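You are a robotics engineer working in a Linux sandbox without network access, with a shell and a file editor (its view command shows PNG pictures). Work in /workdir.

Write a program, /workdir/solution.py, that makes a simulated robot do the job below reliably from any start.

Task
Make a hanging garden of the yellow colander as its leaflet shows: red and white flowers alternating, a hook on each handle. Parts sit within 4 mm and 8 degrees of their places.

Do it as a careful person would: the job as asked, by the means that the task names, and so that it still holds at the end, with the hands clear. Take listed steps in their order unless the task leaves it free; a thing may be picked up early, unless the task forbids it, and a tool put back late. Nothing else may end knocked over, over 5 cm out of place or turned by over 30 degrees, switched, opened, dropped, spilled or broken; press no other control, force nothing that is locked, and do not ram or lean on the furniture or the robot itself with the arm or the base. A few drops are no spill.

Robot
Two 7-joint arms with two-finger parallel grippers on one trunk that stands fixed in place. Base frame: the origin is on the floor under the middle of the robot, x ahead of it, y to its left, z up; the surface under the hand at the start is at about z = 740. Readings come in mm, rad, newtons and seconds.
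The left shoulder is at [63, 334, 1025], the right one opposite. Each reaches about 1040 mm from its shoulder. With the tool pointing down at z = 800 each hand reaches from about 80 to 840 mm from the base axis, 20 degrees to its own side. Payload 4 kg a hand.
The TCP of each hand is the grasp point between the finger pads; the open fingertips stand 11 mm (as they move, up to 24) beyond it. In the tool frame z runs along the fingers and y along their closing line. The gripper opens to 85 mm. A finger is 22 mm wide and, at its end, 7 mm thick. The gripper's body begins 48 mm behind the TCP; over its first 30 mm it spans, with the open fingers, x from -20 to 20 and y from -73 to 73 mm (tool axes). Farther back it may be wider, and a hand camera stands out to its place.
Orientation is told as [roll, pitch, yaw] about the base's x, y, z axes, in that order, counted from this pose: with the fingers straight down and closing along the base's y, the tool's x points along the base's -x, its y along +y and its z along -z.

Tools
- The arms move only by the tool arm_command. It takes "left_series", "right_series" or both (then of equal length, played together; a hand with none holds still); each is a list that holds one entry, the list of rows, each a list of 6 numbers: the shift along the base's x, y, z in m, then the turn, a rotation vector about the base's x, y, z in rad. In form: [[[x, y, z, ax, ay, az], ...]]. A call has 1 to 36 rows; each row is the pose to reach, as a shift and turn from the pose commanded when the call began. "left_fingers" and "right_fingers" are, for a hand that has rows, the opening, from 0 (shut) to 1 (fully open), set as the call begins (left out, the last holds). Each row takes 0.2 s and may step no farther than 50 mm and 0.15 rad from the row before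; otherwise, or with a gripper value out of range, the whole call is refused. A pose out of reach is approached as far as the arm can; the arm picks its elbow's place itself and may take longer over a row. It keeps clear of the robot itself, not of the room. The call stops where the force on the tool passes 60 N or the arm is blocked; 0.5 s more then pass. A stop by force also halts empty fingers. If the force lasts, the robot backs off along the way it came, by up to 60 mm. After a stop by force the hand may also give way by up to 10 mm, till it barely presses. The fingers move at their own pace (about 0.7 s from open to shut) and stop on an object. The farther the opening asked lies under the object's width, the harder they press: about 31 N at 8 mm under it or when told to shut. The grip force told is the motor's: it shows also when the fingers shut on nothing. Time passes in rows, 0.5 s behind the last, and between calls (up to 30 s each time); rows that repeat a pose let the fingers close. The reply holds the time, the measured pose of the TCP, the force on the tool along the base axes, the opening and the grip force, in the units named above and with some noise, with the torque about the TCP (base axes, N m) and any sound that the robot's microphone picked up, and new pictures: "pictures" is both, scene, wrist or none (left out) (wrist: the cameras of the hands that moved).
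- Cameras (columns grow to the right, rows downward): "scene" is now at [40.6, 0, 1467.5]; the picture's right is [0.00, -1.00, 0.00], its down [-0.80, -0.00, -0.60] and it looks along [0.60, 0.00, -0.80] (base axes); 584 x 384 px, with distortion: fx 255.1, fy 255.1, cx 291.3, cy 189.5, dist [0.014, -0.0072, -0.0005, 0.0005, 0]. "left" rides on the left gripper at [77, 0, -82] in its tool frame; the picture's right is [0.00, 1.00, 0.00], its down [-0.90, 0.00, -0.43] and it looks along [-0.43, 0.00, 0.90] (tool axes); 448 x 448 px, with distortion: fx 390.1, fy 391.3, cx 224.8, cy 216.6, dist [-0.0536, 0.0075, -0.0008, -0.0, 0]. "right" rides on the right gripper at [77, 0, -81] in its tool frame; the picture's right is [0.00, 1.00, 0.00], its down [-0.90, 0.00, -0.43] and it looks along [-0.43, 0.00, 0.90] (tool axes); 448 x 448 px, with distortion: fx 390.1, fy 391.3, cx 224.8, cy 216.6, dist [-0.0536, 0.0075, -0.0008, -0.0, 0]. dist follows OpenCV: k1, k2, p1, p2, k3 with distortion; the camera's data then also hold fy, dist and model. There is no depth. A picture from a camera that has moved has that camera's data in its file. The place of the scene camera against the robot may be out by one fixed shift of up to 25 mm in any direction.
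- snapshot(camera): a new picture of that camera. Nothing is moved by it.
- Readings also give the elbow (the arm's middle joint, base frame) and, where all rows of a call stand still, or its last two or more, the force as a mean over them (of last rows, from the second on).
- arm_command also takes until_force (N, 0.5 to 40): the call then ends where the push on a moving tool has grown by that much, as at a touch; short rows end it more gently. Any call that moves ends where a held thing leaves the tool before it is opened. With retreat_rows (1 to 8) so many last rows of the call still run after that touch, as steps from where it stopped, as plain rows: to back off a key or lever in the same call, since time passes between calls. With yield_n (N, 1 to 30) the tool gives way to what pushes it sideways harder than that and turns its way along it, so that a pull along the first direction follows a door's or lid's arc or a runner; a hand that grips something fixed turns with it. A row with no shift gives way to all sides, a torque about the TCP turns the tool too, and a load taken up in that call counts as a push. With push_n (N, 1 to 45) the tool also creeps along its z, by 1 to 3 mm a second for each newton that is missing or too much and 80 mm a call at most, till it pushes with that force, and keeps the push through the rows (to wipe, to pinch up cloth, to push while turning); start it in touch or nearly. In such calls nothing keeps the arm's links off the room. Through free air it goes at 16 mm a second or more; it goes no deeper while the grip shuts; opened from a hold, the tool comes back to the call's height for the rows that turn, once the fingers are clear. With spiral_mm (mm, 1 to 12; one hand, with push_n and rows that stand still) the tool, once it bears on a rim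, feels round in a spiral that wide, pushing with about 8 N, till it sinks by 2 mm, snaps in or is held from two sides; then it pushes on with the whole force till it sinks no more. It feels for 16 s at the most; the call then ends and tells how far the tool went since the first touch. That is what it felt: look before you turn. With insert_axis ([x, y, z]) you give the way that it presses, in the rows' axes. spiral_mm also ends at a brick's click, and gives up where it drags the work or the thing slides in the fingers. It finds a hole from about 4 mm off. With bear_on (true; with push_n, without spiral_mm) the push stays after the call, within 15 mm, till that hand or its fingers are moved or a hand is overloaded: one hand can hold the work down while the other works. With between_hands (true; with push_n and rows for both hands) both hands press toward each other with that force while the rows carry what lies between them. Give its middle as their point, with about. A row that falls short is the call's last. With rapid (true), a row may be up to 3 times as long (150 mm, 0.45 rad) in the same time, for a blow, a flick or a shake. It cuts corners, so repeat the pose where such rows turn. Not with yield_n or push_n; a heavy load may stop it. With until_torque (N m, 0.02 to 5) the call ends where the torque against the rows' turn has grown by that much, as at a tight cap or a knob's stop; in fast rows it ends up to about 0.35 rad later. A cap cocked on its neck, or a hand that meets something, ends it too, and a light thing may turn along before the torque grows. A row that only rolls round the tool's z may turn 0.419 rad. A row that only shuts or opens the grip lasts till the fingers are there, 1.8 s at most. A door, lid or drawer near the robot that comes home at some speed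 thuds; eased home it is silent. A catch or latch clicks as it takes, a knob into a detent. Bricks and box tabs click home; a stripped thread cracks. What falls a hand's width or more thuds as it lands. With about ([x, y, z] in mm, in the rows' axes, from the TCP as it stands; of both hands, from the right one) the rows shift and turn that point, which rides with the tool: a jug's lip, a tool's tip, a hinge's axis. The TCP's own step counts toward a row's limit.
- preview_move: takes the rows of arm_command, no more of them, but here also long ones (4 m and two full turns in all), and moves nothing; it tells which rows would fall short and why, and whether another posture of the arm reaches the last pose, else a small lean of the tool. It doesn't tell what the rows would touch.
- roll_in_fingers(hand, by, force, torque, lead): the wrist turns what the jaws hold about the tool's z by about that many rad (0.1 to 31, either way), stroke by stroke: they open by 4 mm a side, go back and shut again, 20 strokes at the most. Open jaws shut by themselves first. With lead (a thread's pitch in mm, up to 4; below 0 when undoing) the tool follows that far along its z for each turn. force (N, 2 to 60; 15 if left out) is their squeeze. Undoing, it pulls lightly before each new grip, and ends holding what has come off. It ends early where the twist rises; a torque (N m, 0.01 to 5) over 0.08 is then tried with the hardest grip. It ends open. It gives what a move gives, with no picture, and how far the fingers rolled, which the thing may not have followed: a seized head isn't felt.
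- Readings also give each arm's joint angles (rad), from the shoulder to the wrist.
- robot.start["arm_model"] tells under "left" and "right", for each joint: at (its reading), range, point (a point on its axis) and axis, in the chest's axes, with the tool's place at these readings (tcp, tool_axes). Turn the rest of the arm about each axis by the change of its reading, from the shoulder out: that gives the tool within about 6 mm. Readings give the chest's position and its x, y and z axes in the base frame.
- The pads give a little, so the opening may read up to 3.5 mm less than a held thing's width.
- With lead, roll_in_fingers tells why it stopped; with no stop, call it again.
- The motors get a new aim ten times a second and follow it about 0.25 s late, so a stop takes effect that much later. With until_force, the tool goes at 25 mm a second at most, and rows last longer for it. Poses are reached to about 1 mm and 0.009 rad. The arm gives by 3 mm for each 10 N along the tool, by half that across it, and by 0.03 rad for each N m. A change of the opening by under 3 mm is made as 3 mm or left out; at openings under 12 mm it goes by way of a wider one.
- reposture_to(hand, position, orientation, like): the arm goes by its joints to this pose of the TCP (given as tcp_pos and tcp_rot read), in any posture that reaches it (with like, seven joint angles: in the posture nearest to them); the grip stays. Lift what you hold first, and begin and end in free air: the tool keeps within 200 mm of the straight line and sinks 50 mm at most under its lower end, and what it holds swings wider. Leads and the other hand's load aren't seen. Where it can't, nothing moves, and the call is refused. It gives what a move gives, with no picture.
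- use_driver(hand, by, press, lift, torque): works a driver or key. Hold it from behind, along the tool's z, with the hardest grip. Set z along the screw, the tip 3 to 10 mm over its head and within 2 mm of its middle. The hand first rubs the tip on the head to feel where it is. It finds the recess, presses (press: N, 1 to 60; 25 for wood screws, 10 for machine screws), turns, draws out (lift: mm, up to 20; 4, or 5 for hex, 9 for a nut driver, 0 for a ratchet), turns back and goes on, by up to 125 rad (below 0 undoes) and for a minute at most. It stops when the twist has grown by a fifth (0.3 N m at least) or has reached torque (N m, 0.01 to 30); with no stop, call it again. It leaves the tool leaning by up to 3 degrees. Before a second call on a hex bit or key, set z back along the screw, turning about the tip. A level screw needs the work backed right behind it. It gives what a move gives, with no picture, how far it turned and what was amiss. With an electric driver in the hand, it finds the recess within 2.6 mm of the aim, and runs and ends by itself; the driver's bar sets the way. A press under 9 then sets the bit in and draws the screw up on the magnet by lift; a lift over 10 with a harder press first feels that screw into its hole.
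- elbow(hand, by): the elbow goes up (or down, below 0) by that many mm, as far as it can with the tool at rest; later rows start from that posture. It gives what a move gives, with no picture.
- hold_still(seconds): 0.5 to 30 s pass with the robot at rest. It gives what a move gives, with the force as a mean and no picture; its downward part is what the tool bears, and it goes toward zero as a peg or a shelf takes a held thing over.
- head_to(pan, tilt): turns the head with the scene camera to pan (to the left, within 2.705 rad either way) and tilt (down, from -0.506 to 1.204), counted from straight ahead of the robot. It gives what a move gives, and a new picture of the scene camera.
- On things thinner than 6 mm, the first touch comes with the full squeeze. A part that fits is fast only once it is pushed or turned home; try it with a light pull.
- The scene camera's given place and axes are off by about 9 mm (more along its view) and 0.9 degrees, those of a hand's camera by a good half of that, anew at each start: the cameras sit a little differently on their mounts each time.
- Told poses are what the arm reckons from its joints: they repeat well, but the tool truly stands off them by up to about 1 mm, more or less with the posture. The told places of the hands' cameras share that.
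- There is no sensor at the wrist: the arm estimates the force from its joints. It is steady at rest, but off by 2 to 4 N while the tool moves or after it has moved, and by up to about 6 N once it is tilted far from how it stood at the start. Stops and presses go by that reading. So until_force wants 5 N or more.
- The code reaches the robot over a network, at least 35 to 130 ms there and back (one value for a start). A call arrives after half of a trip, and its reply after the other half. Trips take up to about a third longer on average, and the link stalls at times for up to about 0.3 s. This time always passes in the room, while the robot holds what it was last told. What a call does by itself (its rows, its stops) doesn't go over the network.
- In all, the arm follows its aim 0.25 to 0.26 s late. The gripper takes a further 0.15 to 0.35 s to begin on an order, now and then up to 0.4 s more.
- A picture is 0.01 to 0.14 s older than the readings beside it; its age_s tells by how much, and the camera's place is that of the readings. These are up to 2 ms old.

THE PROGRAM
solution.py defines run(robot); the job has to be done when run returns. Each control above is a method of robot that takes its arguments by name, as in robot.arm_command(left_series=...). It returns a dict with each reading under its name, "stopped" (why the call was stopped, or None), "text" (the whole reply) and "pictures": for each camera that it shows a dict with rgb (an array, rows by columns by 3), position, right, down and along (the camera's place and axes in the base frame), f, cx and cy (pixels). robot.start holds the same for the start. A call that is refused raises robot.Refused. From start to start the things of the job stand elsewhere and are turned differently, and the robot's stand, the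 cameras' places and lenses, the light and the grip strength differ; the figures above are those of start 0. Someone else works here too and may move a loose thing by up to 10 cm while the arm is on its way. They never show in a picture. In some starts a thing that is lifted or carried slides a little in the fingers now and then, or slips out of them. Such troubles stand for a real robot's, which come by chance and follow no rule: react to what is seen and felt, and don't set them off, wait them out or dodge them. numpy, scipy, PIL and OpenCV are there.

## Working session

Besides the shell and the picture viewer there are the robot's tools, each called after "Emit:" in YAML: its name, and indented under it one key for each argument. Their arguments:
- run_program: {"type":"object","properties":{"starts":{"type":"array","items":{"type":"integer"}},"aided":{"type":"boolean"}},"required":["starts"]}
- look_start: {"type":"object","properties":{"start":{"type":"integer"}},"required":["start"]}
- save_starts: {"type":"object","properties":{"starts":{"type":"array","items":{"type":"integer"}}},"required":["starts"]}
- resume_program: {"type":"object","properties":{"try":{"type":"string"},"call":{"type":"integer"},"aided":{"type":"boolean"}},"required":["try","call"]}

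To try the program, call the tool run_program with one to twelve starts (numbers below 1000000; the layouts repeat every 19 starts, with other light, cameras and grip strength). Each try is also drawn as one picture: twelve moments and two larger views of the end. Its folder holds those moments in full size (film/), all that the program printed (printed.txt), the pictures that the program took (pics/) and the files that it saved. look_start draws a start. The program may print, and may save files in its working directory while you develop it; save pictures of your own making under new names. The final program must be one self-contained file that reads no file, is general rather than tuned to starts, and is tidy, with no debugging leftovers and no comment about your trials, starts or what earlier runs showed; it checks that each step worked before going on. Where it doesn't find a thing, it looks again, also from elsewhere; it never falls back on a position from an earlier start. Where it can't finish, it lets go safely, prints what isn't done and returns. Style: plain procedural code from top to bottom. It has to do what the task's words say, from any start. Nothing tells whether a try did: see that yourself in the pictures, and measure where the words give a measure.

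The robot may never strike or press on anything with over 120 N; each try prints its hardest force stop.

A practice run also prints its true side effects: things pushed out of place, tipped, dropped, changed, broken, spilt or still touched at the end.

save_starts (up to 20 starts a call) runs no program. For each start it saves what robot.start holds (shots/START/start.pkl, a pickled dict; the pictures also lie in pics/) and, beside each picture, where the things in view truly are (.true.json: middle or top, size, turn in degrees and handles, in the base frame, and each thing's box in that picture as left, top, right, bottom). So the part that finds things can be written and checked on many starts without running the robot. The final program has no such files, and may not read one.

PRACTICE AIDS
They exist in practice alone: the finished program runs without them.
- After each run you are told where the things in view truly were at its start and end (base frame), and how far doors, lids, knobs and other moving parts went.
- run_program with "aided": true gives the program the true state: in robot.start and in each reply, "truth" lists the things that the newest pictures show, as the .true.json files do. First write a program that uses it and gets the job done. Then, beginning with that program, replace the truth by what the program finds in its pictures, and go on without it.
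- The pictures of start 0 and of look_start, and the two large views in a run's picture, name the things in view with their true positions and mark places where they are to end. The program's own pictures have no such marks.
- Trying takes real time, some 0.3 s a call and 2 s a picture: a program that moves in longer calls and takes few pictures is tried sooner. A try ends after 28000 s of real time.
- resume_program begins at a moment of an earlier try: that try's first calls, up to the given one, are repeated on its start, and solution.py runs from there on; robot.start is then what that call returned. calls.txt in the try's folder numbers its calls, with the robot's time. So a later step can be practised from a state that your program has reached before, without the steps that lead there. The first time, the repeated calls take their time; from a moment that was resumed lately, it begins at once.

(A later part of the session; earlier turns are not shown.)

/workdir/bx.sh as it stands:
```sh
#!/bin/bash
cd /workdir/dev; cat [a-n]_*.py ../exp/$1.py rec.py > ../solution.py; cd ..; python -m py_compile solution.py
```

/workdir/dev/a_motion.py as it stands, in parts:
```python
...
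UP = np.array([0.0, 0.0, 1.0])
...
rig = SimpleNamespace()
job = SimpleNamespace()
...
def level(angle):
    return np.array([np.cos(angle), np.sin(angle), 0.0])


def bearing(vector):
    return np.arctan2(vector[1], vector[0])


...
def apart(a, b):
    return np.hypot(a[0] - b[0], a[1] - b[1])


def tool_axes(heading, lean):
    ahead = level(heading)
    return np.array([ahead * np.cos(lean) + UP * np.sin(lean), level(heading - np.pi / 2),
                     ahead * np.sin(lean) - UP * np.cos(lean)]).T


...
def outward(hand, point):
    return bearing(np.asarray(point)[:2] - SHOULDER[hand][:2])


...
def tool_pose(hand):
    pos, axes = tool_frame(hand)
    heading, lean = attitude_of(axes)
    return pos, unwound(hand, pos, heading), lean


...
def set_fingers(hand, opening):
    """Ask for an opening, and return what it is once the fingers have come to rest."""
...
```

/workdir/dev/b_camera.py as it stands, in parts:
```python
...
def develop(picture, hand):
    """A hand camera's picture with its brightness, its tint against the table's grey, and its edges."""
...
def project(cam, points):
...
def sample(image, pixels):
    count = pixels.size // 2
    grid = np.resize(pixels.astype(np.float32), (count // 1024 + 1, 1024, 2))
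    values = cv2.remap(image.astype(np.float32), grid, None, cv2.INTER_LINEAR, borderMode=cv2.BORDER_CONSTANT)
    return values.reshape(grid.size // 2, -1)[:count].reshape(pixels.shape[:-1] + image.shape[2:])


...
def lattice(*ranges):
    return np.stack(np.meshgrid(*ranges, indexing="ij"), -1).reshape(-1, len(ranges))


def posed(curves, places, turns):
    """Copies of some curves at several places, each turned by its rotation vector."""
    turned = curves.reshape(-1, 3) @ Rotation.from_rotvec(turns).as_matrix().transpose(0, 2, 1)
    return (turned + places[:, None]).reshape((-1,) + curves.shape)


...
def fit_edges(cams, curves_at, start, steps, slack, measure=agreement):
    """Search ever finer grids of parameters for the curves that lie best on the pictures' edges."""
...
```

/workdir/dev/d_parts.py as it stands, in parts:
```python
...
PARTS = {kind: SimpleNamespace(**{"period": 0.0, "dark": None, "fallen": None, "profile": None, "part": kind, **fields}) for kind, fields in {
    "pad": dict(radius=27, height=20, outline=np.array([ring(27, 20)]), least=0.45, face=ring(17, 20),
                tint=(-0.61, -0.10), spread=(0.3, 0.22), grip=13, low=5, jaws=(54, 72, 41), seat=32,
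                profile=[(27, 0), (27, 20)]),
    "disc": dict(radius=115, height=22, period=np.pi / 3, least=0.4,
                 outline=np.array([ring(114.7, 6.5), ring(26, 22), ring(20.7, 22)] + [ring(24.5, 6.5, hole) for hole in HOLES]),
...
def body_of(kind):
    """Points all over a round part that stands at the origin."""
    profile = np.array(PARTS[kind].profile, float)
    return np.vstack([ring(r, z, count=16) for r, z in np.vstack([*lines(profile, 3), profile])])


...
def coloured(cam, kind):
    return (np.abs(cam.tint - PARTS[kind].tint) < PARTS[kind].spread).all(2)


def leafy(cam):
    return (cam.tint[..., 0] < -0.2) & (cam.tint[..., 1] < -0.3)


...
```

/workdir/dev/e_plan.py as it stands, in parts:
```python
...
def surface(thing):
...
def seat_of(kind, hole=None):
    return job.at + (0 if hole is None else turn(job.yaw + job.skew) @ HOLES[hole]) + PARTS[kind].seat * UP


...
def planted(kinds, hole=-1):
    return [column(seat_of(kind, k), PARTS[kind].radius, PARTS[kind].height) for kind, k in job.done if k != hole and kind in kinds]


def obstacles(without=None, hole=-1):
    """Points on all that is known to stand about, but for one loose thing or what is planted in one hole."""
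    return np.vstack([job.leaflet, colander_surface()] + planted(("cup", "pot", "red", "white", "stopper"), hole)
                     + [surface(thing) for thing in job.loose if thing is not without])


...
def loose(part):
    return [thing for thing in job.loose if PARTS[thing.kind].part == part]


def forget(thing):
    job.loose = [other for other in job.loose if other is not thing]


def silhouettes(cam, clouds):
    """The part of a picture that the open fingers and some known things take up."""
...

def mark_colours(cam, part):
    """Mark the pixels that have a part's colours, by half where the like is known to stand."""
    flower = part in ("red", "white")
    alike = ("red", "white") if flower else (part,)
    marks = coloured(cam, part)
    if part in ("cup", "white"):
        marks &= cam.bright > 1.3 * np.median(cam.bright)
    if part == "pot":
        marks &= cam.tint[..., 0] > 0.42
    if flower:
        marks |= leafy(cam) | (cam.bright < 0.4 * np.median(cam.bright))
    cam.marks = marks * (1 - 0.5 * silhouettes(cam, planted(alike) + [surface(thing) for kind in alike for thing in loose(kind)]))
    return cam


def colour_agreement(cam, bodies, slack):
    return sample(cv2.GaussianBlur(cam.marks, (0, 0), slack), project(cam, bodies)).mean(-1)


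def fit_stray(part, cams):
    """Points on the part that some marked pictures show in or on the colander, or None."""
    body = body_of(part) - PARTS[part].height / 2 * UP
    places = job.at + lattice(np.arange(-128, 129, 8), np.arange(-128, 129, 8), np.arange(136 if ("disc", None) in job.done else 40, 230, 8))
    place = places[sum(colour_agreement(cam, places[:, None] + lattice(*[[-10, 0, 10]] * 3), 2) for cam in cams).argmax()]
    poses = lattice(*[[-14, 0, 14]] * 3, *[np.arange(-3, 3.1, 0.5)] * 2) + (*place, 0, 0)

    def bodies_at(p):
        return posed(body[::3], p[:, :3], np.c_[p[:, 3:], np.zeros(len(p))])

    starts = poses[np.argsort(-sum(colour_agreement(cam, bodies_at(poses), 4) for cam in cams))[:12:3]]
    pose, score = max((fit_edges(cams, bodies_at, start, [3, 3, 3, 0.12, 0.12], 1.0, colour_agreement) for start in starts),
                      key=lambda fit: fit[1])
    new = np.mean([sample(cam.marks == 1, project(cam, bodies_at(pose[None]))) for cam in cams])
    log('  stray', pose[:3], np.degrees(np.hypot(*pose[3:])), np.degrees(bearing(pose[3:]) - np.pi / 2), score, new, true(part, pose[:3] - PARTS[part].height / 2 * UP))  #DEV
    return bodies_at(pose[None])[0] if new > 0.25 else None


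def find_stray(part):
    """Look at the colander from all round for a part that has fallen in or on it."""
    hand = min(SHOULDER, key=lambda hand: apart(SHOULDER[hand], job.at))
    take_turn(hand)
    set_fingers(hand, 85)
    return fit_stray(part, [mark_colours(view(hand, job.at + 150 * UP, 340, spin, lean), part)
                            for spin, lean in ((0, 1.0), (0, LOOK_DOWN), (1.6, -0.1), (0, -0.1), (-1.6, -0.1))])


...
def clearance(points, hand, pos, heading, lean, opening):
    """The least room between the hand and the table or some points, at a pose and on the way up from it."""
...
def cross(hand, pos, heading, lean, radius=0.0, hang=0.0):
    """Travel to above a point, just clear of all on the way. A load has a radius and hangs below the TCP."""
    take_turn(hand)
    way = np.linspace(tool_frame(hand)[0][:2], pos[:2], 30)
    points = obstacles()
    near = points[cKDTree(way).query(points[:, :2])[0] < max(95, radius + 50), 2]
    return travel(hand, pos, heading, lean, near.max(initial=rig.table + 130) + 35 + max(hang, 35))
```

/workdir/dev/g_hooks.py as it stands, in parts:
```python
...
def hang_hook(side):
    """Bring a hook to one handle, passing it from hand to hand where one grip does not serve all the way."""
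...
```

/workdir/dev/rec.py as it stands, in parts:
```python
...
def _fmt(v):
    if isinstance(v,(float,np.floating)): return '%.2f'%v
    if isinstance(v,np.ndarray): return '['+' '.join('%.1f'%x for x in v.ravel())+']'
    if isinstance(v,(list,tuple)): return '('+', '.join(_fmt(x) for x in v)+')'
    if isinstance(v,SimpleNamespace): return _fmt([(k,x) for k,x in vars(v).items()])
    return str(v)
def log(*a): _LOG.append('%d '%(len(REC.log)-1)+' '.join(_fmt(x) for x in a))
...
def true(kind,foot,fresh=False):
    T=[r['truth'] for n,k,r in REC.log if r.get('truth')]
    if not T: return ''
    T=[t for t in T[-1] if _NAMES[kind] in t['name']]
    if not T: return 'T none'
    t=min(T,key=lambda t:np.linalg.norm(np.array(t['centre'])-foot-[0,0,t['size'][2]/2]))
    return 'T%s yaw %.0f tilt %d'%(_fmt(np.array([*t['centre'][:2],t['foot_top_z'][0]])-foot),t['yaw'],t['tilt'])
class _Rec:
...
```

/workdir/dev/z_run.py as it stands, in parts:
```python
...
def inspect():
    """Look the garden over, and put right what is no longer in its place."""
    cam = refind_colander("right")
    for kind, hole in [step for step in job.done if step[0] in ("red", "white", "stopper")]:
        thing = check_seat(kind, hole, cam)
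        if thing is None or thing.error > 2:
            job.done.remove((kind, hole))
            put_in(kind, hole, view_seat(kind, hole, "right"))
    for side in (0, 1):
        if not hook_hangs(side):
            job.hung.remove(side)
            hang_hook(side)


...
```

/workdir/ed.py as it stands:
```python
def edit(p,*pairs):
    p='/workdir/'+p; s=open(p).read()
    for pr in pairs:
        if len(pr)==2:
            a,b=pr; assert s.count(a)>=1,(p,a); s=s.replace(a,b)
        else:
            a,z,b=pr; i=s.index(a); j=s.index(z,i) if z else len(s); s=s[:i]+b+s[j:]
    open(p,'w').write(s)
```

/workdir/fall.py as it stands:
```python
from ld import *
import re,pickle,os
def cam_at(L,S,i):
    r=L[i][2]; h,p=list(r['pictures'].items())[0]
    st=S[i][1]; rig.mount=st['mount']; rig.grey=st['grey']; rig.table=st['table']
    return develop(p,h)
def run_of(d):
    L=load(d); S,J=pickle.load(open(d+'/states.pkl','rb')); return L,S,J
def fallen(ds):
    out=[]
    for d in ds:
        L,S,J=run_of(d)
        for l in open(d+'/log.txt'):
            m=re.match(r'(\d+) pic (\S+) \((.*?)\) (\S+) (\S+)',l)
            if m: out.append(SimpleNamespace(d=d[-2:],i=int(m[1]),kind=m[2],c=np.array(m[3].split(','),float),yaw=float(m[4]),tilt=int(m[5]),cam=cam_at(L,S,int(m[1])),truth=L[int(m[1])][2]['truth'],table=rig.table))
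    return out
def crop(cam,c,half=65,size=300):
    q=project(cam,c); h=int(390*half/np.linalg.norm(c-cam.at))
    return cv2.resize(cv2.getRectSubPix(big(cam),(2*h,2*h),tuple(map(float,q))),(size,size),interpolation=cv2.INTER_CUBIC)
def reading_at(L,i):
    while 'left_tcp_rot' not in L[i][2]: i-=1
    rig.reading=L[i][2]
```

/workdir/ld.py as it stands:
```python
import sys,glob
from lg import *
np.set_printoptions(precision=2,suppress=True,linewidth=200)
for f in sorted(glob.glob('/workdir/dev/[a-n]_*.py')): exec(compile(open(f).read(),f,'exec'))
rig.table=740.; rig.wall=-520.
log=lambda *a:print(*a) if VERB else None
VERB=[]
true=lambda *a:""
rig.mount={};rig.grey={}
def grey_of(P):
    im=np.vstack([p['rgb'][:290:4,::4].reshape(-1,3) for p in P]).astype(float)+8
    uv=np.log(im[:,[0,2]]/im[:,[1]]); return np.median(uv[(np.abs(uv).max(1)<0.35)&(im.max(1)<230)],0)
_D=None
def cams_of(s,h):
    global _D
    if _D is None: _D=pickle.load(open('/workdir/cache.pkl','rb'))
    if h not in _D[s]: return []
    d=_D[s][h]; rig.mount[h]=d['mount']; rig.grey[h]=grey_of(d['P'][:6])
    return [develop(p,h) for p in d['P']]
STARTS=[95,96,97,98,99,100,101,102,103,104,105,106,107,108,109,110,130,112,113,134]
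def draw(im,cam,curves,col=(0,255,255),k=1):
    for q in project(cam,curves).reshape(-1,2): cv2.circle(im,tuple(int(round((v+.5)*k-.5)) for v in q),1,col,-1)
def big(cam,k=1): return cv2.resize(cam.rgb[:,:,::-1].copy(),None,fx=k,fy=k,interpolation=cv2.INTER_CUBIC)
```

View /workdir/v/a.png

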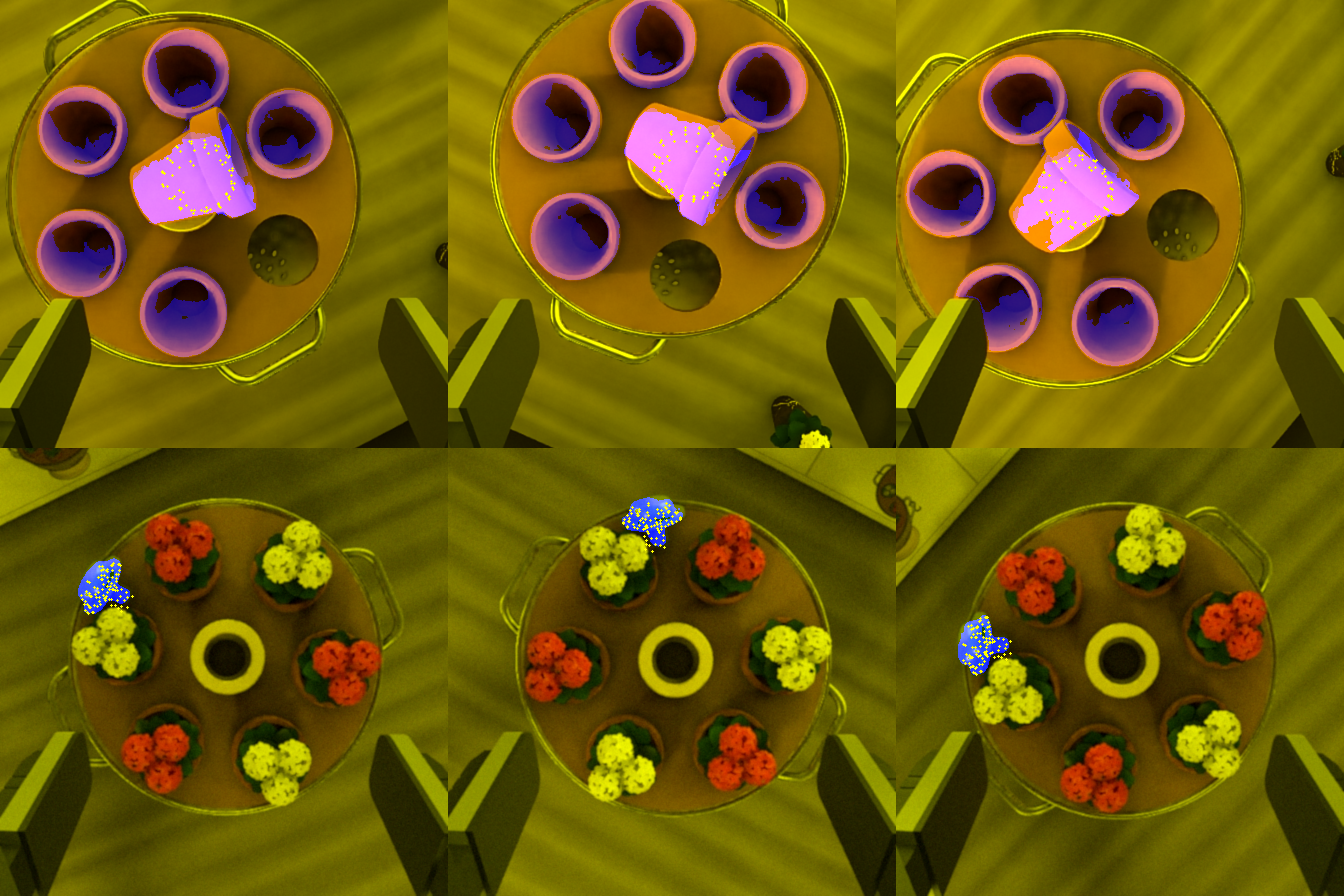

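```bash
cd /workdir; python - <<'E'
from ed import edit
edit('dev/e_plan.py',
('def mark_colours(','def find_stray(','''def mark_colours(cam, part):
    """Mark each pixel as speaking for a fallen part, against it, or neither where it shows something known."""
    flower = part in ("red", "white")
    alike = ("red", "white") if flower else (part,)
    marks = (cam.tint[..., 0] > 0.45) & (cam.tint[..., 1] < 0.05) if part == "pot" else coloured(cam, part)
    if part in ("cup", "white"):
        marks &= cam.bright > 1.3 * np.median(cam.bright)
    if flower:
        marks |= leafy(cam) | (cam.bright < 0.4 * np.median(cam.bright))
    known = silhouettes(cam, planted(alike) + [surface(thing) for kind in alike for thing in loose(kind)])
    hidden = silhouettes(cam, planted(("red", "white")))
    cam.marks = np.where(marks, 1.0 - known, 0.4 * hidden - 0.7)
    return cam


def colour_agreement(cam, bodies, slack):
    """For each body, the sum of the marks that it covers in a picture."""
    pixels = project(cam, bodies)
    spread = pixels - pixels.mean(-2, keepdims=True)
    area = np.sqrt(np.linalg.det(spread.swapaxes(-1, -2) @ spread)) / pixels.shape[-2]
    return area * sample(cv2.GaussianBlur(cam.marks, (0, 0), slack), pixels).mean(-1)


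def fit_stray(part, cams):
    """Points on the part that some marked pictures show in or on the colander, or None."""
    body = body_of(part) - PARTS[part].height / 2 * UP
    places = job.at + lattice(np.arange(-128, 129, 8), np.arange(-128, 129, 8), np.arange(136 if ("disc", None) in job.done else 40, 230, 8))
    place = places[sum(colour_agreement(cam, places[:, None] + lattice(*[[-12, 0, 12]] * 3), 2) for cam in cams).argmax()]
    poses = lattice(*[[-14, 0, 14]] * 3, *[np.arange(-3, 3.1, 0.5)] * 2) + (*place, 0, 0)

    def bodies_at(p):
        return posed(body[::3], p[:, :3], np.c_[p[:, 3:], np.zeros(len(p))])

    starts = poses[np.argsort(-sum(colour_agreement(cam, bodies_at(poses), 4) for cam in cams))[:12:3]]
    pose, score = max((fit_edges(cams, bodies_at, start, [3, 3, 3, 0.12, 0.12], 1.0, colour_agreement) for start in starts),
                      key=lambda fit: fit[1])
    new = np.mean([sample(cam.marks == 1, project(cam, bodies_at(pose[None]))) for cam in cams])
    log('  stray', part, pose[:3] - job.at, np.degrees(np.hypot(*pose[3:])), np.degrees(bearing(pose[3:]) - np.pi / 2), score, new, true(part, pose[:3] - PARTS[part].height / 2 * UP, True))  #DEV
    return bodies_at(pose[None])[0] if new > 0.25 else None


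'''))
edit('dev/rec.py',('''    return 'T%s yaw''','''    if fresh: return 'C%s tilt %d'%(_fmt(np.array(t['centre'])-foot-PARTS[kind].height/2*UP),t['tilt'])
    return 'T%s yaw'''))
s=open('dev/z_run.py').read()
s=s.replace('''    for side in (0, 1):
        hang_hook(side)
    inspect()
''','')
s+='''

_set_in=set_in
_seen=set()
def set_in(heading,hole):
    load=job.load; key=(load.kind,hole)
    rng=np.random.default_rng(int(abs(job.yaw)*1e5)+len(_seen)*77+int(rig.reading['time_s']))
    p={'pad':0.6,'disc':0,'cup':0.6,'pot':0.3,'red':0.45,'white':0.45,'stopper':1}[load.kind]
    if key in _seen or rng.random()>p:
        _seen.add(key); return _set_in(heading,hole)
    _seen.add(key)
    lean=tool_pose(load.hand)[2]; shape=PARTS[load.kind]
    goal=job.at+np.sqrt(rng.random())*90*level(rng.random()*7)+150*UP
    cross(load.hand,goal,outward(load.hand,goal),lean,shape.radius,-(tool_axes(0,lean)@load.foot)[2])
    log('DROP',load.kind,goal-job.at)
    job.load=None; set_fingers(load.hand,85)
    return False
'''
open('exp/e8.py','w').write(s)
E
./bx.sh e8
```

```text
(no output)
```

Emit:
run_program:
  starts: [1,2,3,5,7,9]
  aided: true

```text
start 1: the program ran to its end; ended at 1613 s after 739 calls; force stops 0; side effects: none; picture: runs/035_start1/film.png
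truly, at the start (base frame, mm): yellow colander middle [546.0, 30.0, 805.0], turned -81.0 degrees; blue cup stopper middle [748.0, 36.0, 756.0], turned -25.0 degrees; cork pot disc middle [528.0, 359.0, 751.0], turned 104.0 degrees; clay watering cup middle [800.0, 347.0, 780.0], turned 60.0 degrees; round drain pad middle [890.0, 322.0, 750.0], turned -141.0 degrees; white flower plug middle [855.0, -310.0, 788.0], turned -58.0 degrees; red flower plug middle [431.0, -418.0, 788.0], turned -167.0 degrees; little clay pot middle [524.0, -198.0, 767.0], turned -85.0 degrees; white flower plug middle [450.0, -294.0, 788.0], turned -71.0 degrees; little clay pot middle [665.0, -516.0, 767.0], turned -43.0 degrees; red flower plug middle [576.0, -558.0, 788.0], turned -39.0 degrees; little clay pot middle [532.0, -311.0, 767.0], turned -78.0 degrees; large steel hook middle [756.0, -294.0, 770.0], turned -92.0 degrees; little clay pot middle [716.0, -184.0, 767.0], turned 51.0 degrees; red flower plug middle [628.0, -204.0, 788.0], turned 127.0 degrees; little clay pot middle [644.0, -293.0, 767.0], turned -97.0 degrees
truly, at the end (base frame, mm): yellow colander middle [545.0, 30.0, 805.0], turned -82.0 degrees; blue cup stopper middle [748.0, 36.0, 756.0], turned -25.0 degrees; cork pot disc middle [543.0, 30.0, 875.0], turned 38.0 degrees; clay watering cup middle [543.0, 31.0, 864.0], turned -2.0 degrees; round drain pad middle [545.0, 30.0, 782.0], turned 114.0 degrees; white flower plug middle [855.0, -310.0, 788.0], turned -58.0 degrees; red flower plug middle [431.0, -418.0, 788.0], turned -167.0 degrees; little clay pot middle [572.0, 100.0, 857.0], turned -16.0 degrees; white flower plug middle [450.0, -294.0, 788.0], turned -71.0 degrees; little clay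 pot middle [592.0, -31.0, 857.0], turned 83.0 degrees; red flower plug middle [576.0, -558.0, 788.0], turned -39.0 degrees; little clay pot middle [549.0, -15.0, 897.0], turned -36.0 degrees; little clay pot middle [617.0, 40.0, 857.0], turned 47.0 degrees; red flower plug middle [628.0, -204.0, 788.0], turned 127.0 degrees; little clay pot middle [497.0, 90.0, 857.0], turned -168.0 degrees; little clay pot middle [512.0, -42.0, 857.0], turned 14.0 degrees
Stopped: the pot could not be put in
Not in place: 1 pot, 3 red, 3 white, 1 stopper, 2 hook

start 2: the program ran to its end; ended at 919 s after 454 calls; force stops 0; side effects: cp pot5 is still touched; picture: runs/035_start2/film.png
truly, at the start (base frame, mm): yellow colander middle [566.0, 83.0, 805.0], turned 4.0 degrees; blue cup stopper middle [671.0, 316.0, 756.0], turned -89.0 degrees; cork pot disc middle [499.0, 370.0, 751.0], turned 2.0 degrees; clay watering cup middle [888.0, 319.0, 780.0], turned -108.0 degrees; white flower plug middle [654.0, -339.0, 788.0], turned 137.0 degrees; red flower plug middle [548.0, -366.0, 788.0], turned -162.0 degrees; little clay pot middle [600.0, -166.0, 767.0], turned -17.0 degrees; white flower plug middle [353.0, -61.0, 788.0], turned -79.0 degrees; little clay pot middle [345.0, -216.0, 767.0], turned -48.0 degrees; red flower plug middle [820.0, -426.0, 788.0], turned -103.0 degrees; little clay pot middle [451.0, -268.0, 767.0], turned -153.0 degrees; large steel hook middle [731.0, -251.0, 770.0], turned -81.0 degrees; little clay pot middle [699.0, -151.0, 767.0], turned -114.0 degrees; red flower plug middle [594.0, -257.0, 788.0], turned 113.0 degrees; little clay pot middle [847.0, -266.0, 767.0], turned 129.0 degrees; little clay pot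 middle [395.0, -366.0, 767.0], turned -48.0 degrees
truly, at the end (base frame, mm): yellow colander middle [566.0, 83.0, 805.0], turned 4.0 degrees; blue cup stopper middle [671.0, 316.0, 756.0], turned -89.0 degrees; cork pot disc middle [566.0, 83.0, 875.0], turned -55.0 degrees; clay watering cup middle [566.0, 82.0, 864.0], turned -165.0 degrees; round drain pad middle [567.0, 83.0, 782.0], turned 142.0 degrees; white flower plug middle [654.0, -339.0, 788.0], turned 137.0 degrees; red flower plug middle [548.0, -366.0, 788.0], turned -162.0 degrees; little clay pot middle [600.0, -166.0, 767.0], turned -17.0 degrees; white flower plug middle [353.0, -61.0, 788.0], turned -79.0 degrees; little clay pot middle [345.0, -216.0, 767.0], turned -48.0 degrees; red flower plug middle [820.0, -426.0, 788.0], turned -103.0 degrees; little clay pot middle [560.0, 161.0, 857.0], turned -53.0 degrees; little clay pot middle [629.0, 127.0, 857.0], turned -43.0 degrees; red flower plug middle [594.0, -257.0, 788.0], turned 113.0 degrees; little clay pot middle [301.0, -482.0, 1070.0], turned 180.0 degrees; little clay pot middle [395.0, -366.0, 767.0], turned -48.0 degrees
Stopped: there is no room to put the pot down
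Not in place: 4 pot, 3 red, 3 white, 1 stopper, 2 hook

start 3: the program ran to its end; ended at 730 s after 330 calls; force stops 0; side effects: cp cup is still touched; picture: runs/035_start3/film.png
truly, at the start (base frame, mm): yellow colander middle [584.0, 60.0, 805.0], turned -90.0 degrees; blue cup stopper middle [747.0, 543.0, 756.0], turned 10.0 degrees; cork pot disc middle [495.0, 392.0, 751.0], turned -92.0 degrees; clay watering cup middle [753.0, 194.0, 780.0], turned -154.0 degrees; round drain pad middle [758.0, 391.0, 750.0], turned 127.0 degrees; white flower plug middle [412.0, -71.0, 788.0], turned -26.0 degrees; red flower plug middle [836.0, -376.0, 788.0], turned -171.0 degrees; little clay pot middle [565.0, -260.0, 767.0], turned -111.0 degrees; white flower plug middle [524.0, -347.0, 788.0], turned -3.0 degrees; little clay pot middle [891.0, -234.0, 767.0], turned 70.0 degrees; red flower plug middle [681.0, -148.0, 788.0], turned 117.0 degrees; little clay pot middle [327.0, 18.0, 767.0], turned 76.0 degrees; large steel hook middle [766.0, -207.0, 770.0], turned -98.0 degrees; little clay pot middle [646.0, -473.0, 767.0], turned -149.0 degrees; red flower plug middle [794.0, -479.0, 788.0], turned 99.0 degrees; little clay pot middle [679.0, -223.0, 767.0], turned -89.0 degrees
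truly, at the end (base frame, mm): yellow colander middle [592.0, 50.0, 805.0], turned -90.0 degrees; blue cup stopper middle [747.0, 543.0, 756.0], turned 10.0 degrees; cork pot disc middle [593.0, 51.0, 875.0], turned -89.0 degrees; clay watering cup middle [301.0, -498.0, 1076.0], turned 144.0 degrees; round drain pad middle [592.0, 50.0, 782.0], turned 89.0 degrees; white flower plug middle [412.0, -71.0, 788.0], turned -26.0 degrees; red flower plug middle [836.0, -376.0, 788.0], turned -171.0 degrees; little clay pot middle [565.0, -260.0, 767.0], turned -111.0 degrees; white flower plug middle [524.0, -347.0, 788.0], turned -3.0 degrees; little clay pot middle [891.0, -234.0, 767.0], turned 70.0 degrees; red flower plug middle [681.0, -148.0, 788.0], turned 117.0 degrees; little clay pot middle [327.0, 18.0, 767.0], turned 76.0 degrees; large steel hook middle [766.0, -207.0, 770.0], turned -98.0 degrees; little clay pot middle [646.0, -473.0, 767.0], turned -149.0 degrees; red flower plug middle [794.0, -479.0, 788.0], turned 99.0 degrees; little clay pot middle [679.0, -223.0, 767.0], turned -89.0 degrees
Stopped: there is no room to put the cup down
Not in place: 1 cup, 6 pot, 3 red, 3 white, 1 stopper, 2 hook

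start 5: the program ran to its end; ended at 4172 s after 1889 calls; force stops 0; side effects: none; picture: runs/035_start5/film.png
truly, at the start (base frame, mm): yellow colander middle [421.0, -19.0, 805.0], turned -3.0 degrees; blue cup stopper middle [681.0, 296.0, 756.0], turned -110.0 degrees; cork pot disc middle [504.0, 354.0, 751.0], turned 5.0 degrees; clay watering cup middle [624.0, 157.0, 780.0], turned 135.0 degrees; round drain pad middle [865.0, 215.0, 750.0], turned 43.0 degrees; white flower plug middle [647.0, -284.0, 788.0], turned -68.0 degrees; red flower plug middle [601.0, -386.0, 788.0], turned -35.0 degrees; little clay pot middle [519.0, -333.0, 767.0], turned -79.0 degrees; white flower plug middle [489.0, -438.0, 788.0], turned 178.0 degrees; little clay pot middle [913.0, -345.0, 767.0], turned 95.0 degrees; red flower plug middle [666.0, -494.0, 788.0], turned 70.0 degrees; little clay pot middle [601.0, -201.0, 767.0], turned -111.0 degrees; large steel hook middle [756.0, -259.0, 770.0], turned -86.0 degrees; little clay pot middle [747.0, -144.0, 767.0], turned -108.0 degrees; red flower plug middle [779.0, -477.0, 788.0], turned -54.0 degrees; little clay pot middle [420.0, -264.0, 767.0], turned -166.0 degrees
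truly, at the end (base frame, mm): yellow colander middle [471.0, -56.0, 805.0], turned -7.0 degrees; blue cup stopper middle [681.0, 296.0, 756.0], turned -110.0 degrees; cork pot disc middle [448.0, -105.0, 906.0], turned -52.0 degrees; clay watering cup middle [444.0, -112.0, 897.0], turned -134.0 degrees; white flower plug middle [647.0, -284.0, 788.0], turned -68.0 degrees; red flower plug middle [601.0, -386.0, 788.0], turned -35.0 degrees; little clay pot middle [485.0, -18.0, 810.0], turned 14.0 degrees; white flower plug middle [489.0, -438.0, 788.0], turned 178.0 degrees; little clay pot middle [913.0, -345.0, 767.0], turned 95.0 degrees; red flower plug middle [666.0, -494.0, 788.0], turned 70.0 degrees; little clay pot middle [360.0, 161.0, 767.0], turned -54.0 degrees; little clay pot middle [437.0, -63.0, 838.0], turned 145.0 degrees; red flower plug middle [779.0, -477.0, 788.0], turned -54.0 degrees; little clay pot middle [420.0, -264.0, 767.0], turned -166.0 degrees; white flower plug middle [730.0, -604.0, 788.0], turned -162.0 degrees; parsley plug middle [504.0, 529.0, 799.0], turned -90.0 degrees
Stopped: the pot could not be put in
Not in place: 5 pot, 3 red, 3 white, 1 stopper, 2 hook

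start 7: the program ran to its end; ended at 2504 s after 1303 calls; force stops 0; side effects: none; picture: runs/035_start7/film.png
truly, at the start (base frame, mm): yellow colander middle [547.0, 54.0, 805.0], turned -93.0 degrees; blue cup stopper middle [746.0, 103.0, 756.0], turned -177.0 degrees; cork pot disc middle [490.0, 434.0, 751.0], turned -114.0 degrees; clay watering cup middle [768.0, 336.0, 780.0], turned 55.0 degrees; round drain pad middle [820.0, 501.0, 750.0], turned -61.0 degrees; white flower plug middle [564.0, -351.0, 788.0], turned 18.0 degrees; red flower plug middle [388.0, -291.0, 788.0], turned -176.0 degrees; little clay pot middle [372.0, -156.0, 767.0], turned 156.0 degrees; white flower plug middle [665.0, -511.0, 788.0], turned -90.0 degrees; little clay pot middle [740.0, 22.0, 767.0], turned 65.0 degrees; red flower plug middle [627.0, -256.0, 788.0], turned -140.0 degrees; little clay pot middle [822.0, -319.0, 767.0], turned 43.0 degrees; large steel hook middle [731.0, -266.0, 770.0], turned -104.0 degrees; little clay pot middle [613.0, -162.0, 767.0], turned 91.0 degrees; red flower plug middle [407.0, -452.0, 788.0], turned 122.0 degrees; little clay pot middle [738.0, -147.0, 767.0], turned -103.0 degrees
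truly, at the end (base frame, mm): yellow colander middle [547.0, 57.0, 805.0], turned -88.0 degrees; blue cup stopper middle [746.0, 102.0, 757.0], turned -176.0 degrees; cork pot disc middle [548.0, 57.0, 875.0], turned 152.0 degrees; clay watering cup middle [549.0, 58.0, 864.0], turned 59.0 degrees; white flower plug middle [471.0, -89.0, 762.0], turned -131.0 degrees; red flower plug middle [508.0, 122.0, 882.0], turned 167.0 degrees; little clay pot middle [471.0, 56.0, 857.0], turned 170.0 degrees; white flower plug middle [583.0, 124.0, 882.0], turned -10.0 degrees; little clay pot middle [508.0, 122.0, 857.0], turned 94.0 degrees; red flower plug middle [625.0, 59.0, 882.0], turned -88.0 degrees; little clay pot middle [590.0, -8.0, 857.0], turned 177.0 degrees; little clay pot middle [511.0, -9.0, 857.0], turned 57.0 degrees; red flower plug middle [355.0, -140.0, 761.0], turned -175.0 degrees; little clay pot middle [584.0, 125.0, 857.0], turned -8.0 degrees; little clay pot middle [625.0, 58.0, 857.0], turned 118.0 degrees; white flower plug middle [589.0, -8.0, 882.0], turned 90.0 degrees
Stopped: the white could not be put in
Not in place: 1 red, 1 white, 1 stopper, 2 hook

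start 9: the program ran to its end; ended at 4206 s after 1409 calls; force stops 0; side effects: none; picture: runs/035_start9/film.png
truly, at the start (base frame, mm): yellow colander middle [510.0, -134.0, 805.0], turned 165.0 degrees; blue cup stopper middle [884.0, 152.0, 756.0], turned 153.0 degrees; cork pot disc middle [478.0, 231.0, 751.0], turned -65.0 degrees; clay watering cup middle [828.0, 325.0, 780.0], turned -173.0 degrees; round drain pad middle [707.0, 273.0, 750.0], turned -86.0 degrees; white flower plug middle [694.0, -576.0, 788.0], turned -95.0 degrees; red flower plug middle [497.0, -471.0, 788.0], turned -44.0 degrees; little clay pot middle [837.0, -508.0, 767.0], turned -78.0 degrees; white flower plug middle [592.0, -560.0, 788.0], turned -80.0 degrees; little clay pot middle [639.0, -341.0, 767.0], turned 96.0 degrees; red flower plug middle [416.0, -600.0, 788.0], turned -135.0 degrees; little clay pot middle [387.0, -356.0, 767.0], turned 15.0 degrees; large steel hook middle [734.0, -361.0, 770.0], turned -94.0 degrees; little clay pot middle [726.0, -685.0, 767.0], turned -120.0 degrees; red flower plug middle [688.0, -503.0, 788.0], turned -87.0 degrees; little clay pot middle [607.0, -433.0, 767.0], turned 42.0 degrees
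truly, at the end (base frame, mm): yellow colander middle [511.0, -134.0, 805.0], turned 165.0 degrees; blue cup stopper middle [884.0, 152.0, 756.0], turned 153.0 degrees; cork pot disc middle [509.0, -134.0, 875.0], turned -75.0 degrees; clay watering cup middle [576.0, -116.0, 847.0], turned 140.0 degrees; round drain pad middle [511.0, -135.0, 782.0], turned -127.0 degrees; white flower plug middle [694.0, -576.0, 788.0], turned -95.0 degrees; red flower plug middle [497.0, -471.0, 788.0], turned -44.0 degrees; little clay pot middle [837.0, -508.0, 767.0], turned -78.0 degrees; white flower plug middle [592.0, -560.0, 788.0], turned -80.0 degrees; little clay pot middle [639.0, -341.0, 767.0], turned 96.0 degrees; red flower plug middle [416.0, -600.0, 788.0], turned -135.0 degrees; little clay pot middle [387.0, -356.0, 767.0], turned 15.0 degrees; little clay pot middle [726.0, -685.0, 767.0], turned -120.0 degrees; red flower plug middle [688.0, -503.0, 788.0], turned -87.0 degrees; little clay pot middle [607.0, -433.0, 767.0], turned 42.0 degrees; little clay pot middle [472.0, -335.0, 767.0], turned -174.0 degrees
Stopped: the cup could not be put in
Not in place: 1 cup, 6 pot, 3 red, 3 white, 1 stopper, 2 hook
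```

```bash
cd /workdir; cat > ds.py <<'E'
import sys,re
pat=r'DROP|stray|FETCH|reached|LOST|STOP|ASIDE|lay down|REFUSED|seen None|^\d+ (lying|upturned|pad|disc|cup|pot|red|white|stopper)'
if len(sys.argv)>4: pat=sys.argv[4]
lo,hi=(int(sys.argv[2]),int(sys.argv[3])) if len(sys.argv)>3 else (0,1e9)
for l in open('/workdir/runs/%s/log.txt'%sys.argv[1]):
    if lo<=int(l.split()[0])<=hi and re.search(pat,l) and 'held thing left' not in l:
        l=re.sub(r'\((merit|hand|pose|opening), ','(',l); l=re.sub(r'(\d+)\.\d(?!\d)',r'\1',l); l=re.sub(r'stopped in row.*force.*','force',l)
        print(l.rstrip()[:125])
E
python ds.py 035_start1 80 600 | grep -v "^[0-9]* \(pot\|disc\)" ; echo; python ds.py 035_start2 240 460; echo; python ds.py 035_start3 140 330
```

```text
83 pad None [890 321] left [0 330] 0.45 0.45 -15.96 -1.30 174.10
83 ASIDE ((kind, cup), (at, [800 345 739]), (yaw, 0.00), (score, 0.73)) 25.98 ((51.52), (take_merit, 25.96), (left), (heading
91 pad None [890 321] left [0 330] 0.45 0.45 25.98 40.64 186.90
108 DROP pad [44 -70 150]
127 pad None [557 35] left [30 300] 0.30 0.30 23.87 48.50 243.20
197 cup None [802 285] left [0 300] 0.30 0.30 25.88 50.50 377.70
321 DROP pot [13 -73 150]
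396 DROP pot [3 -49 150]
403 FETCH pot ((-37.97), (right), (([655 -93 775], 2.44, 0.40)), (85))
408   reached [-0 0 -0] None
421 lying pot 1 [620 145] left [229 0] 0.45 0.45 3.10 -19.00 777.80
421 ASIDE ((kind, stopper), (at, [747 37 739]), (yaw, 0.00), (score, 0.50)) 3.10 False
429   seen None
429 FETCH pot ((-45.34), (right), (([652 -48 775], 0.17, 0.00)), (72))
438   reached [-0 0 108] force
449 FETCH pot ((-45.94), (left), (([653 -48 775], 0.00, 0.00)), (72))
457   reached [-8 4 109] force
473 FETCH pot ((-46.54), (right), (([651 -48 775], 0.17, 0.20)), (72))
478   reached [1 2 109] force
489 FETCH pot ((-47.14), (left), (([651 -48 775], 0.00, 0.20)), (72))
497   reached [0 -0 110] force
499 ASIDE ((kind, stopper), (at, [748 38 739]), (yaw, 0.00), (score, 0.47)) -16.05 False
510   seen None
521 FETCH pot ((-46.76), (left), (([622 -47 775], 4.71, 0.00)), (72))
526   reached [-0 0 123] force
531 FETCH pot ((-46.37), (right), (([551 160 775], 1.57, 0.00)), (72))
540   reached [-3 -3 106] force
563 ASIDE ((kind, stopper), (at, [747 35 739]), (yaw, 0.00), (score, 0.66)) -16.13 False
569   seen None
597 FETCH pot ((-18.81), (left), (([628 162 773], 4.19, 0.80)), (85))

246 pot 0 [697 -152] left [320 30] 0.30 0.30 25.90 49.77 469.60
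271 pot 1 [451 -268] right [10 110] 0.30 0.30 25.97 46.54 506.10
298 pot 5 [846 -267] right [0 320] 0.30 0.30 25.84 45.34 551.30
315 DROP pot [-57 -33 150]
387   stray pot [-69 -48 148] 204.23 -139.23 209.73 0.68 C[7 5 -30] tilt 0
387 FETCH pot ((-3.15), (right), (([501 39 893], 0.52, 0.00)), (72))
396   reached [0 -0 -0] None
399   lay down [360 199 780] 1.05 0.00
405   lay down [360 199 780] 1.57 0.00
411   lay down [360 199 780] 0.52 0.00
417   lay down [360 199 780] 2.09 0.00
423   lay down [360 199 780] 0.00 0.00
429   lay down [360 199 780] 2.62 0.00
436   lay down [360 199 780] 3.14 0.00
442   lay down [360 199 780] 4.89 0.00

145 disc None [494 392] left [10 372] 0.30 0.30 25.94 50.15 270.30
175 cup None [753 195] left [0 0] 0.30 0.30 25.61 50.26 313.40
189 DROP cup [40 -59 150]
265   stray cup [42 -67 160] 185.04 -12.77 200.83 0.66 C[-7 11 -52] tilt 23
265 FETCH cup ((1.20), (right), (([624 -5 907], 0.52, 0.00)), (62))
274   reached [-0 -0 -0] None
277   lay down [420 -221 788] 0.35 0.00
283   lay down [420 -221 788] 6.11 0.00
289   lay down [420 -221 788] 0.87 0.00
295   lay down [420 -221 788] 5.59 0.00
301   lay down [420 -221 788] 1.40 0.00
307   lay down [420 -221 788] 5.06 0.00
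314   lay down [420 -221 788] 1.92 0.00
321   lay down [420 -221 788] 4.54 0.00
```

```bash
cd /workdir; P='DROP|stray|FETCH|reached|LOST|STOP|REFUSED|seen None|^\d+ (lying|upturned)'; python ds.py 035_start5 80 900 "$P" | head -40; echo; python ds.py 035_start7 80 1400 "$P"; echo; python ds.py 035_start9 80 500 "$P"
```

```text
114   LOST pad 40.70
259 DROP cup [-70 41 150]
332   stray cup [-63 38 160] 189.25 -60.79 220.79 0.69 C[-1 -8 -53] tilt 20
332 FETCH cup ((1.07), (left), (([356 21 906], 5.41, 0.00)), (62))
340   reached [0 0 -0] None
346   LOST cup 8.00
351 lying cup None [395 300] left [87 0] -0.25 1.23 22.80 16.32 764.30
535 DROP pot [-84 -11 150]
620   stray pot [-80 -16 177] 132.21 -189.05 234.05 0.64 C[-2 0 -12] tilt 0
620 FETCH pot ((-4.04), (right), (([300 -84 921], 0.17, 0.00)), (72))
625   reached [0 -0 0] None
852   stray pot [3 80 126] 184.41 -52.67 191.24 0.67 C[-4 -7 -17] tilt 27
852 FETCH pot ((-15.20), (left), (([389 12 872], 4.89, 0.00)), (72))
860   reached [1 -0 19] force

102 DROP pad [-51 -9 150]
181   stray pad [-3 38 51] 51.18 -70.58 163.17 0.83 C[-0 4 -0] tilt 155
181 FETCH pad ((-33.36), (right), (([545 88 798], 1.75, 0.60)), (72))
191   reached [1 0 2] None
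361 DROP pot [-84 28 150]
738 DROP white [-67 -58 150]
801 DROP red [-24 27 150]
867   stray red [-74 -42 172] 165.27 -144.72 150.25 0.56 C[7 21 -9] tilt 82
867 FETCH red ((0.09), (right), (([470 10 919], 0.70, 0.00)), (62))
876   reached [0 0 -0] None
969 DROP white [63 16 150]
1009 lying white 3 [732 218] left [351 0] 0.05 0.05 26.00 5.70 1812.60
1034 lying white 3 [658 287] left [270 0] -0.15 1.23 23.00 17.12 1862.10
1085 FETCH white ((-41.34), (left), (([474 -90 773], 5.76, 0.00)), (62))
1090   reached [0 -0 110] force
1095 FETCH white ((-42.54), (right), (([474 -92 773], 5.93, 0.00)), (62))
1103   reached [-0 -0 108] force
1108 FETCH white ((-42.54), (left), (([472 -91 773], 5.76, 0.20)), (62))
1116   reached [-0 -1 105] force
1121 FETCH white ((-43.73), (right), (([472 -92 773], 5.93, 0.20)), (62))
1129   reached [0 -0 76] force
1134 FETCH white ((-43.74), (left), (([471 -90 772], 5.76, 0.40)), (62))
1142   reached [0 -0 100] force
1147 FETCH white ((-44.93), (right), (([470 -92 772], 5.93, 0.40)), (62))
1155   reached [0 -0 79] force
1160 FETCH white ((-44.94), (left), (([470 -89 772], 5.76, 0.60)), (62))
1168   reached [0 0 86] force
1173 FETCH white ((-45.00), (right), (([474 -93 773], 2.62, 0.00)), (62))
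1181   reached [-0 -0 77] force
1186 FETCH white ((-46.12), (right), (([469 -90 772], 5.93, 0.60)), (62))
1190   reached [0 0 83] force
1195 FETCH white ((-46.19), (left), (([474 -91 773], 2.79, 0.00)), (62))
1203   reached [-0 0 77] force
1209 FETCH white ((-46.20), (right), (([475 -93 773], 2.62, 0.20)), (62))
1217   reached [-0 0 77] force
1222 FETCH white ((-46.34), (left), (([474 -92 773], 5.76, 0.00)), (62))
1230   reached [-0 -1 76] force
1235 FETCH white ((-47.39), (left), (([475 -93 773], 2.79, 0.20)), (62))
1240   reached [-0 -1 79] force
1246 FETCH white ((-47.41), (right), (([476 -94 772], 2.62, 0.40)), (62))
1254   reached [0 -0 80] force
1259 FETCH white ((-47.54), (left), (([473 -91 773], 5.76, 0.20)), (62))
1267   reached [0 -0 79] force
1272 FETCH white ((-47.54), (right), (([474 -92 773], 5.93, 0.00)), (62))
1280   reached [0 -0 76] force
1285 FETCH white ((-48.61), (right), (([478 -94 772], 2.62, 0.60)), (62))
1289   reached [-0 -0 83] force
1294 FETCH white ((-48.74), (right), (([472 -91 773], 5.93, 0.20)), (62))
1298   reached [0 -0 76] force

153 DROP cup [62 20 150]
225   stray cup [69 16 162] 193.73 -146.27 145.30 0.64 C[-0 3 -54] tilt 6
225 FETCH cup ((1.12), (right), (([581 -116 909], 0.35, 0.00)), (62))
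230   reached [0 0 0] None
296   stray cup [78 23 169] 161.17 -150.35 173.11 0.64 C[-11 -4 -61] tilt 5
296 FETCH cup ((-0.08), (right), (([582 -114 915], 0.35, 0.20)), (62))
301   reached [-0 0 0] None
367   stray cup [78 23 169] 163.51 -152.48 173.40 0.64 C[-11 -4 -61] tilt 5
367 FETCH cup ((-1.29), (right), (([580 -115 914], 0.35, 0.40)), (62))
372   reached [0 -0 -0] None
438   stray cup [77 23 168] 162.72 -152.25 174.69 0.65 C[-10 -4 -60] tilt 5
438 FETCH cup ((-1.76), (left), (([581 -114 914], 0.17, 0.20)), (62))
447   reached [0 -0 -0] None
```

```bash
cd /workdir; cat > tst.py <<'E'
from fall import *
import sys,time
N={'pad':'drain pad','cup':'watering cup','pot':'little clay pot','stopper':'stopper','red':'red fl','white':'white fl'}
def cases(pats):
    out=[]
    for d in sorted(sum([glob.glob('runs/'+p) for p in pats],[])):
        ev=[(int(l.split()[0]),l.split()[2]) for l in open(d+'/log.txt') if ' stray ' in l]
        if not ev: continue
        L,S,J=run_of(d); last=None
        for i,part in ev:
            ii=[k for k in sorted(S) if k<=i][-5:]; st=S[i][0]
            T={tuple(t['centre']):t for k in ii for t in L[k][2].get('truth') or [] if N[part] in t['name']}.values()
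            vars(job).update(st)
            T=[t for t in T if apart(t['centre'],job.at)<130 and all(np.linalg.norm(np.array(t['centre'])-seat_of(k,h)-PARTS[k].height/2*UP)>6 for k,h in job.done if k==part)]
            c=np.array(T[0]['centre']) if T else None
            if c is not None and last is not None and np.linalg.norm(c-last)<4: continue
            last=c
            out.append(SimpleNamespace(d=d[5:],i=i,part=part,c=c,tilt=T and T[0]['tilt'],job=dict(J,**st),rig=S[i][1],P=[L[k][2]['pictures'] for k in ii]))
    return out
def enter(c):
    vars(job).update(c.job); vars(rig).update(c.rig); return [develop(p,h) for P in c.P for h,p in P.items()]
if __name__=='__main__':
    C=cases(sys.argv[1:]); pickle.dump(C,open('strays.pkl','wb'))
    for k,c in enumerate(C): print(k,c.d,c.i,c.part,None if c.c is None else (c.c-c.job['at']).round(),c.tilt)
E
python tst.py '035_*'; python - <<'E'
from fall import *
L,S,J=run_of('runs/035_start7'); vars(job).update(J); vars(job).update(S[1085][0]); vars(rig).update(S[1085][1])
print([(t.kind,t.at[:2].round(),round(t.yaw,2),round(t.score,2)) for t in job.loose], job.at, job.yaw)
E
```

```text
0 035_start2 387 pot [-62. -43. 117.] 0
1 035_start3 265 cup [ 34. -56. 108.] 23
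2 035_start5 332 cup [-65.  31. 107.] 20
3 035_start5 620 pot [-83. -15. 166.] 0
4 035_start5 852 pot [ -1.  73. 110.] 27
5 035_start5 1327 pot [28. 74. 76.] 120
6 035_start5 1399 pot [25. 71. 75.] 124
7 035_start5 1477 pot [31. 69. 75.] 121
8 035_start5 1552 pot [40. 73. 71.] 151
9 035_start5 1625 pot [61. 60. 69.] 156
10 035_start5 1708 pot [78. 50. 69.] 158
11 035_start5 1783 pot [82. 78. 91.] 123
12 035_start7 181 pad [-4. 44. 51.] 155
13 035_start7 867 red [-67. -21. 163.] 82
14 035_start9 225 cup [ 70.  19. 108.] 6
[('lying pot', array([676.,  12.]), np.float64(2.39), np.float64(0.43)), ('lying red', array([ 355., -140.]), np.float64(4.13), np.float64(0.5)), ('block', array([ 724., -297.]), np.float64(1.33), np.float64(0.57)), ('lying white', array([473., -88.]), np.float64(5.78), np.float64(0.48)), ('stopper', array([748., 101.]), np.float64(0.0), np.float64(0.7))] [547.98  55.17 740.03] 1.527985885788162
```

```bash
cd /workdir; python - <<'E'
from tst import *
C=pickle.load(open('strays.pkl','rb')); rows=[]
for k in (0,1,3,13):
    cams=enter(C[k]); rows.append(np.hstack([cv2.resize(big(c)[40:400,44:404],(280,280),interpolation=cv2.INTER_AREA) for c in cams]))
L,S,J=run_of('runs/035_start7')
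ii=[k for k in sorted(S) if k<=1095][-5:]
rows.append(np.hstack([cv2.resize(big(cam_at(L,S,i)),(280,280),interpolation=cv2.INTER_AREA) for i in ii]))
cv2.imwrite('v/a.png',np.vstack(rows))
vars(job).update(J); vars(job).update(S[1085][0]); vars(rig).update(S[1085][1])
th=loose('white')[0]; b=surface(th); forget(th); pts=obstacles()
mid=(b.min(0)+b.max(0))/2
for h in (th.yaw,th.yaw-np.pi):
    print([round(float(clearance(pts,'right',mid-8*tool_axes(h,t)[:,2],h,t,62))) for t in np.arange(0,1.21,0.2)])
E
```

```text
[0, 0, 0, 0, 0, 0, 0]
[0, 0, 0, 0, 0, 0, 0]
```

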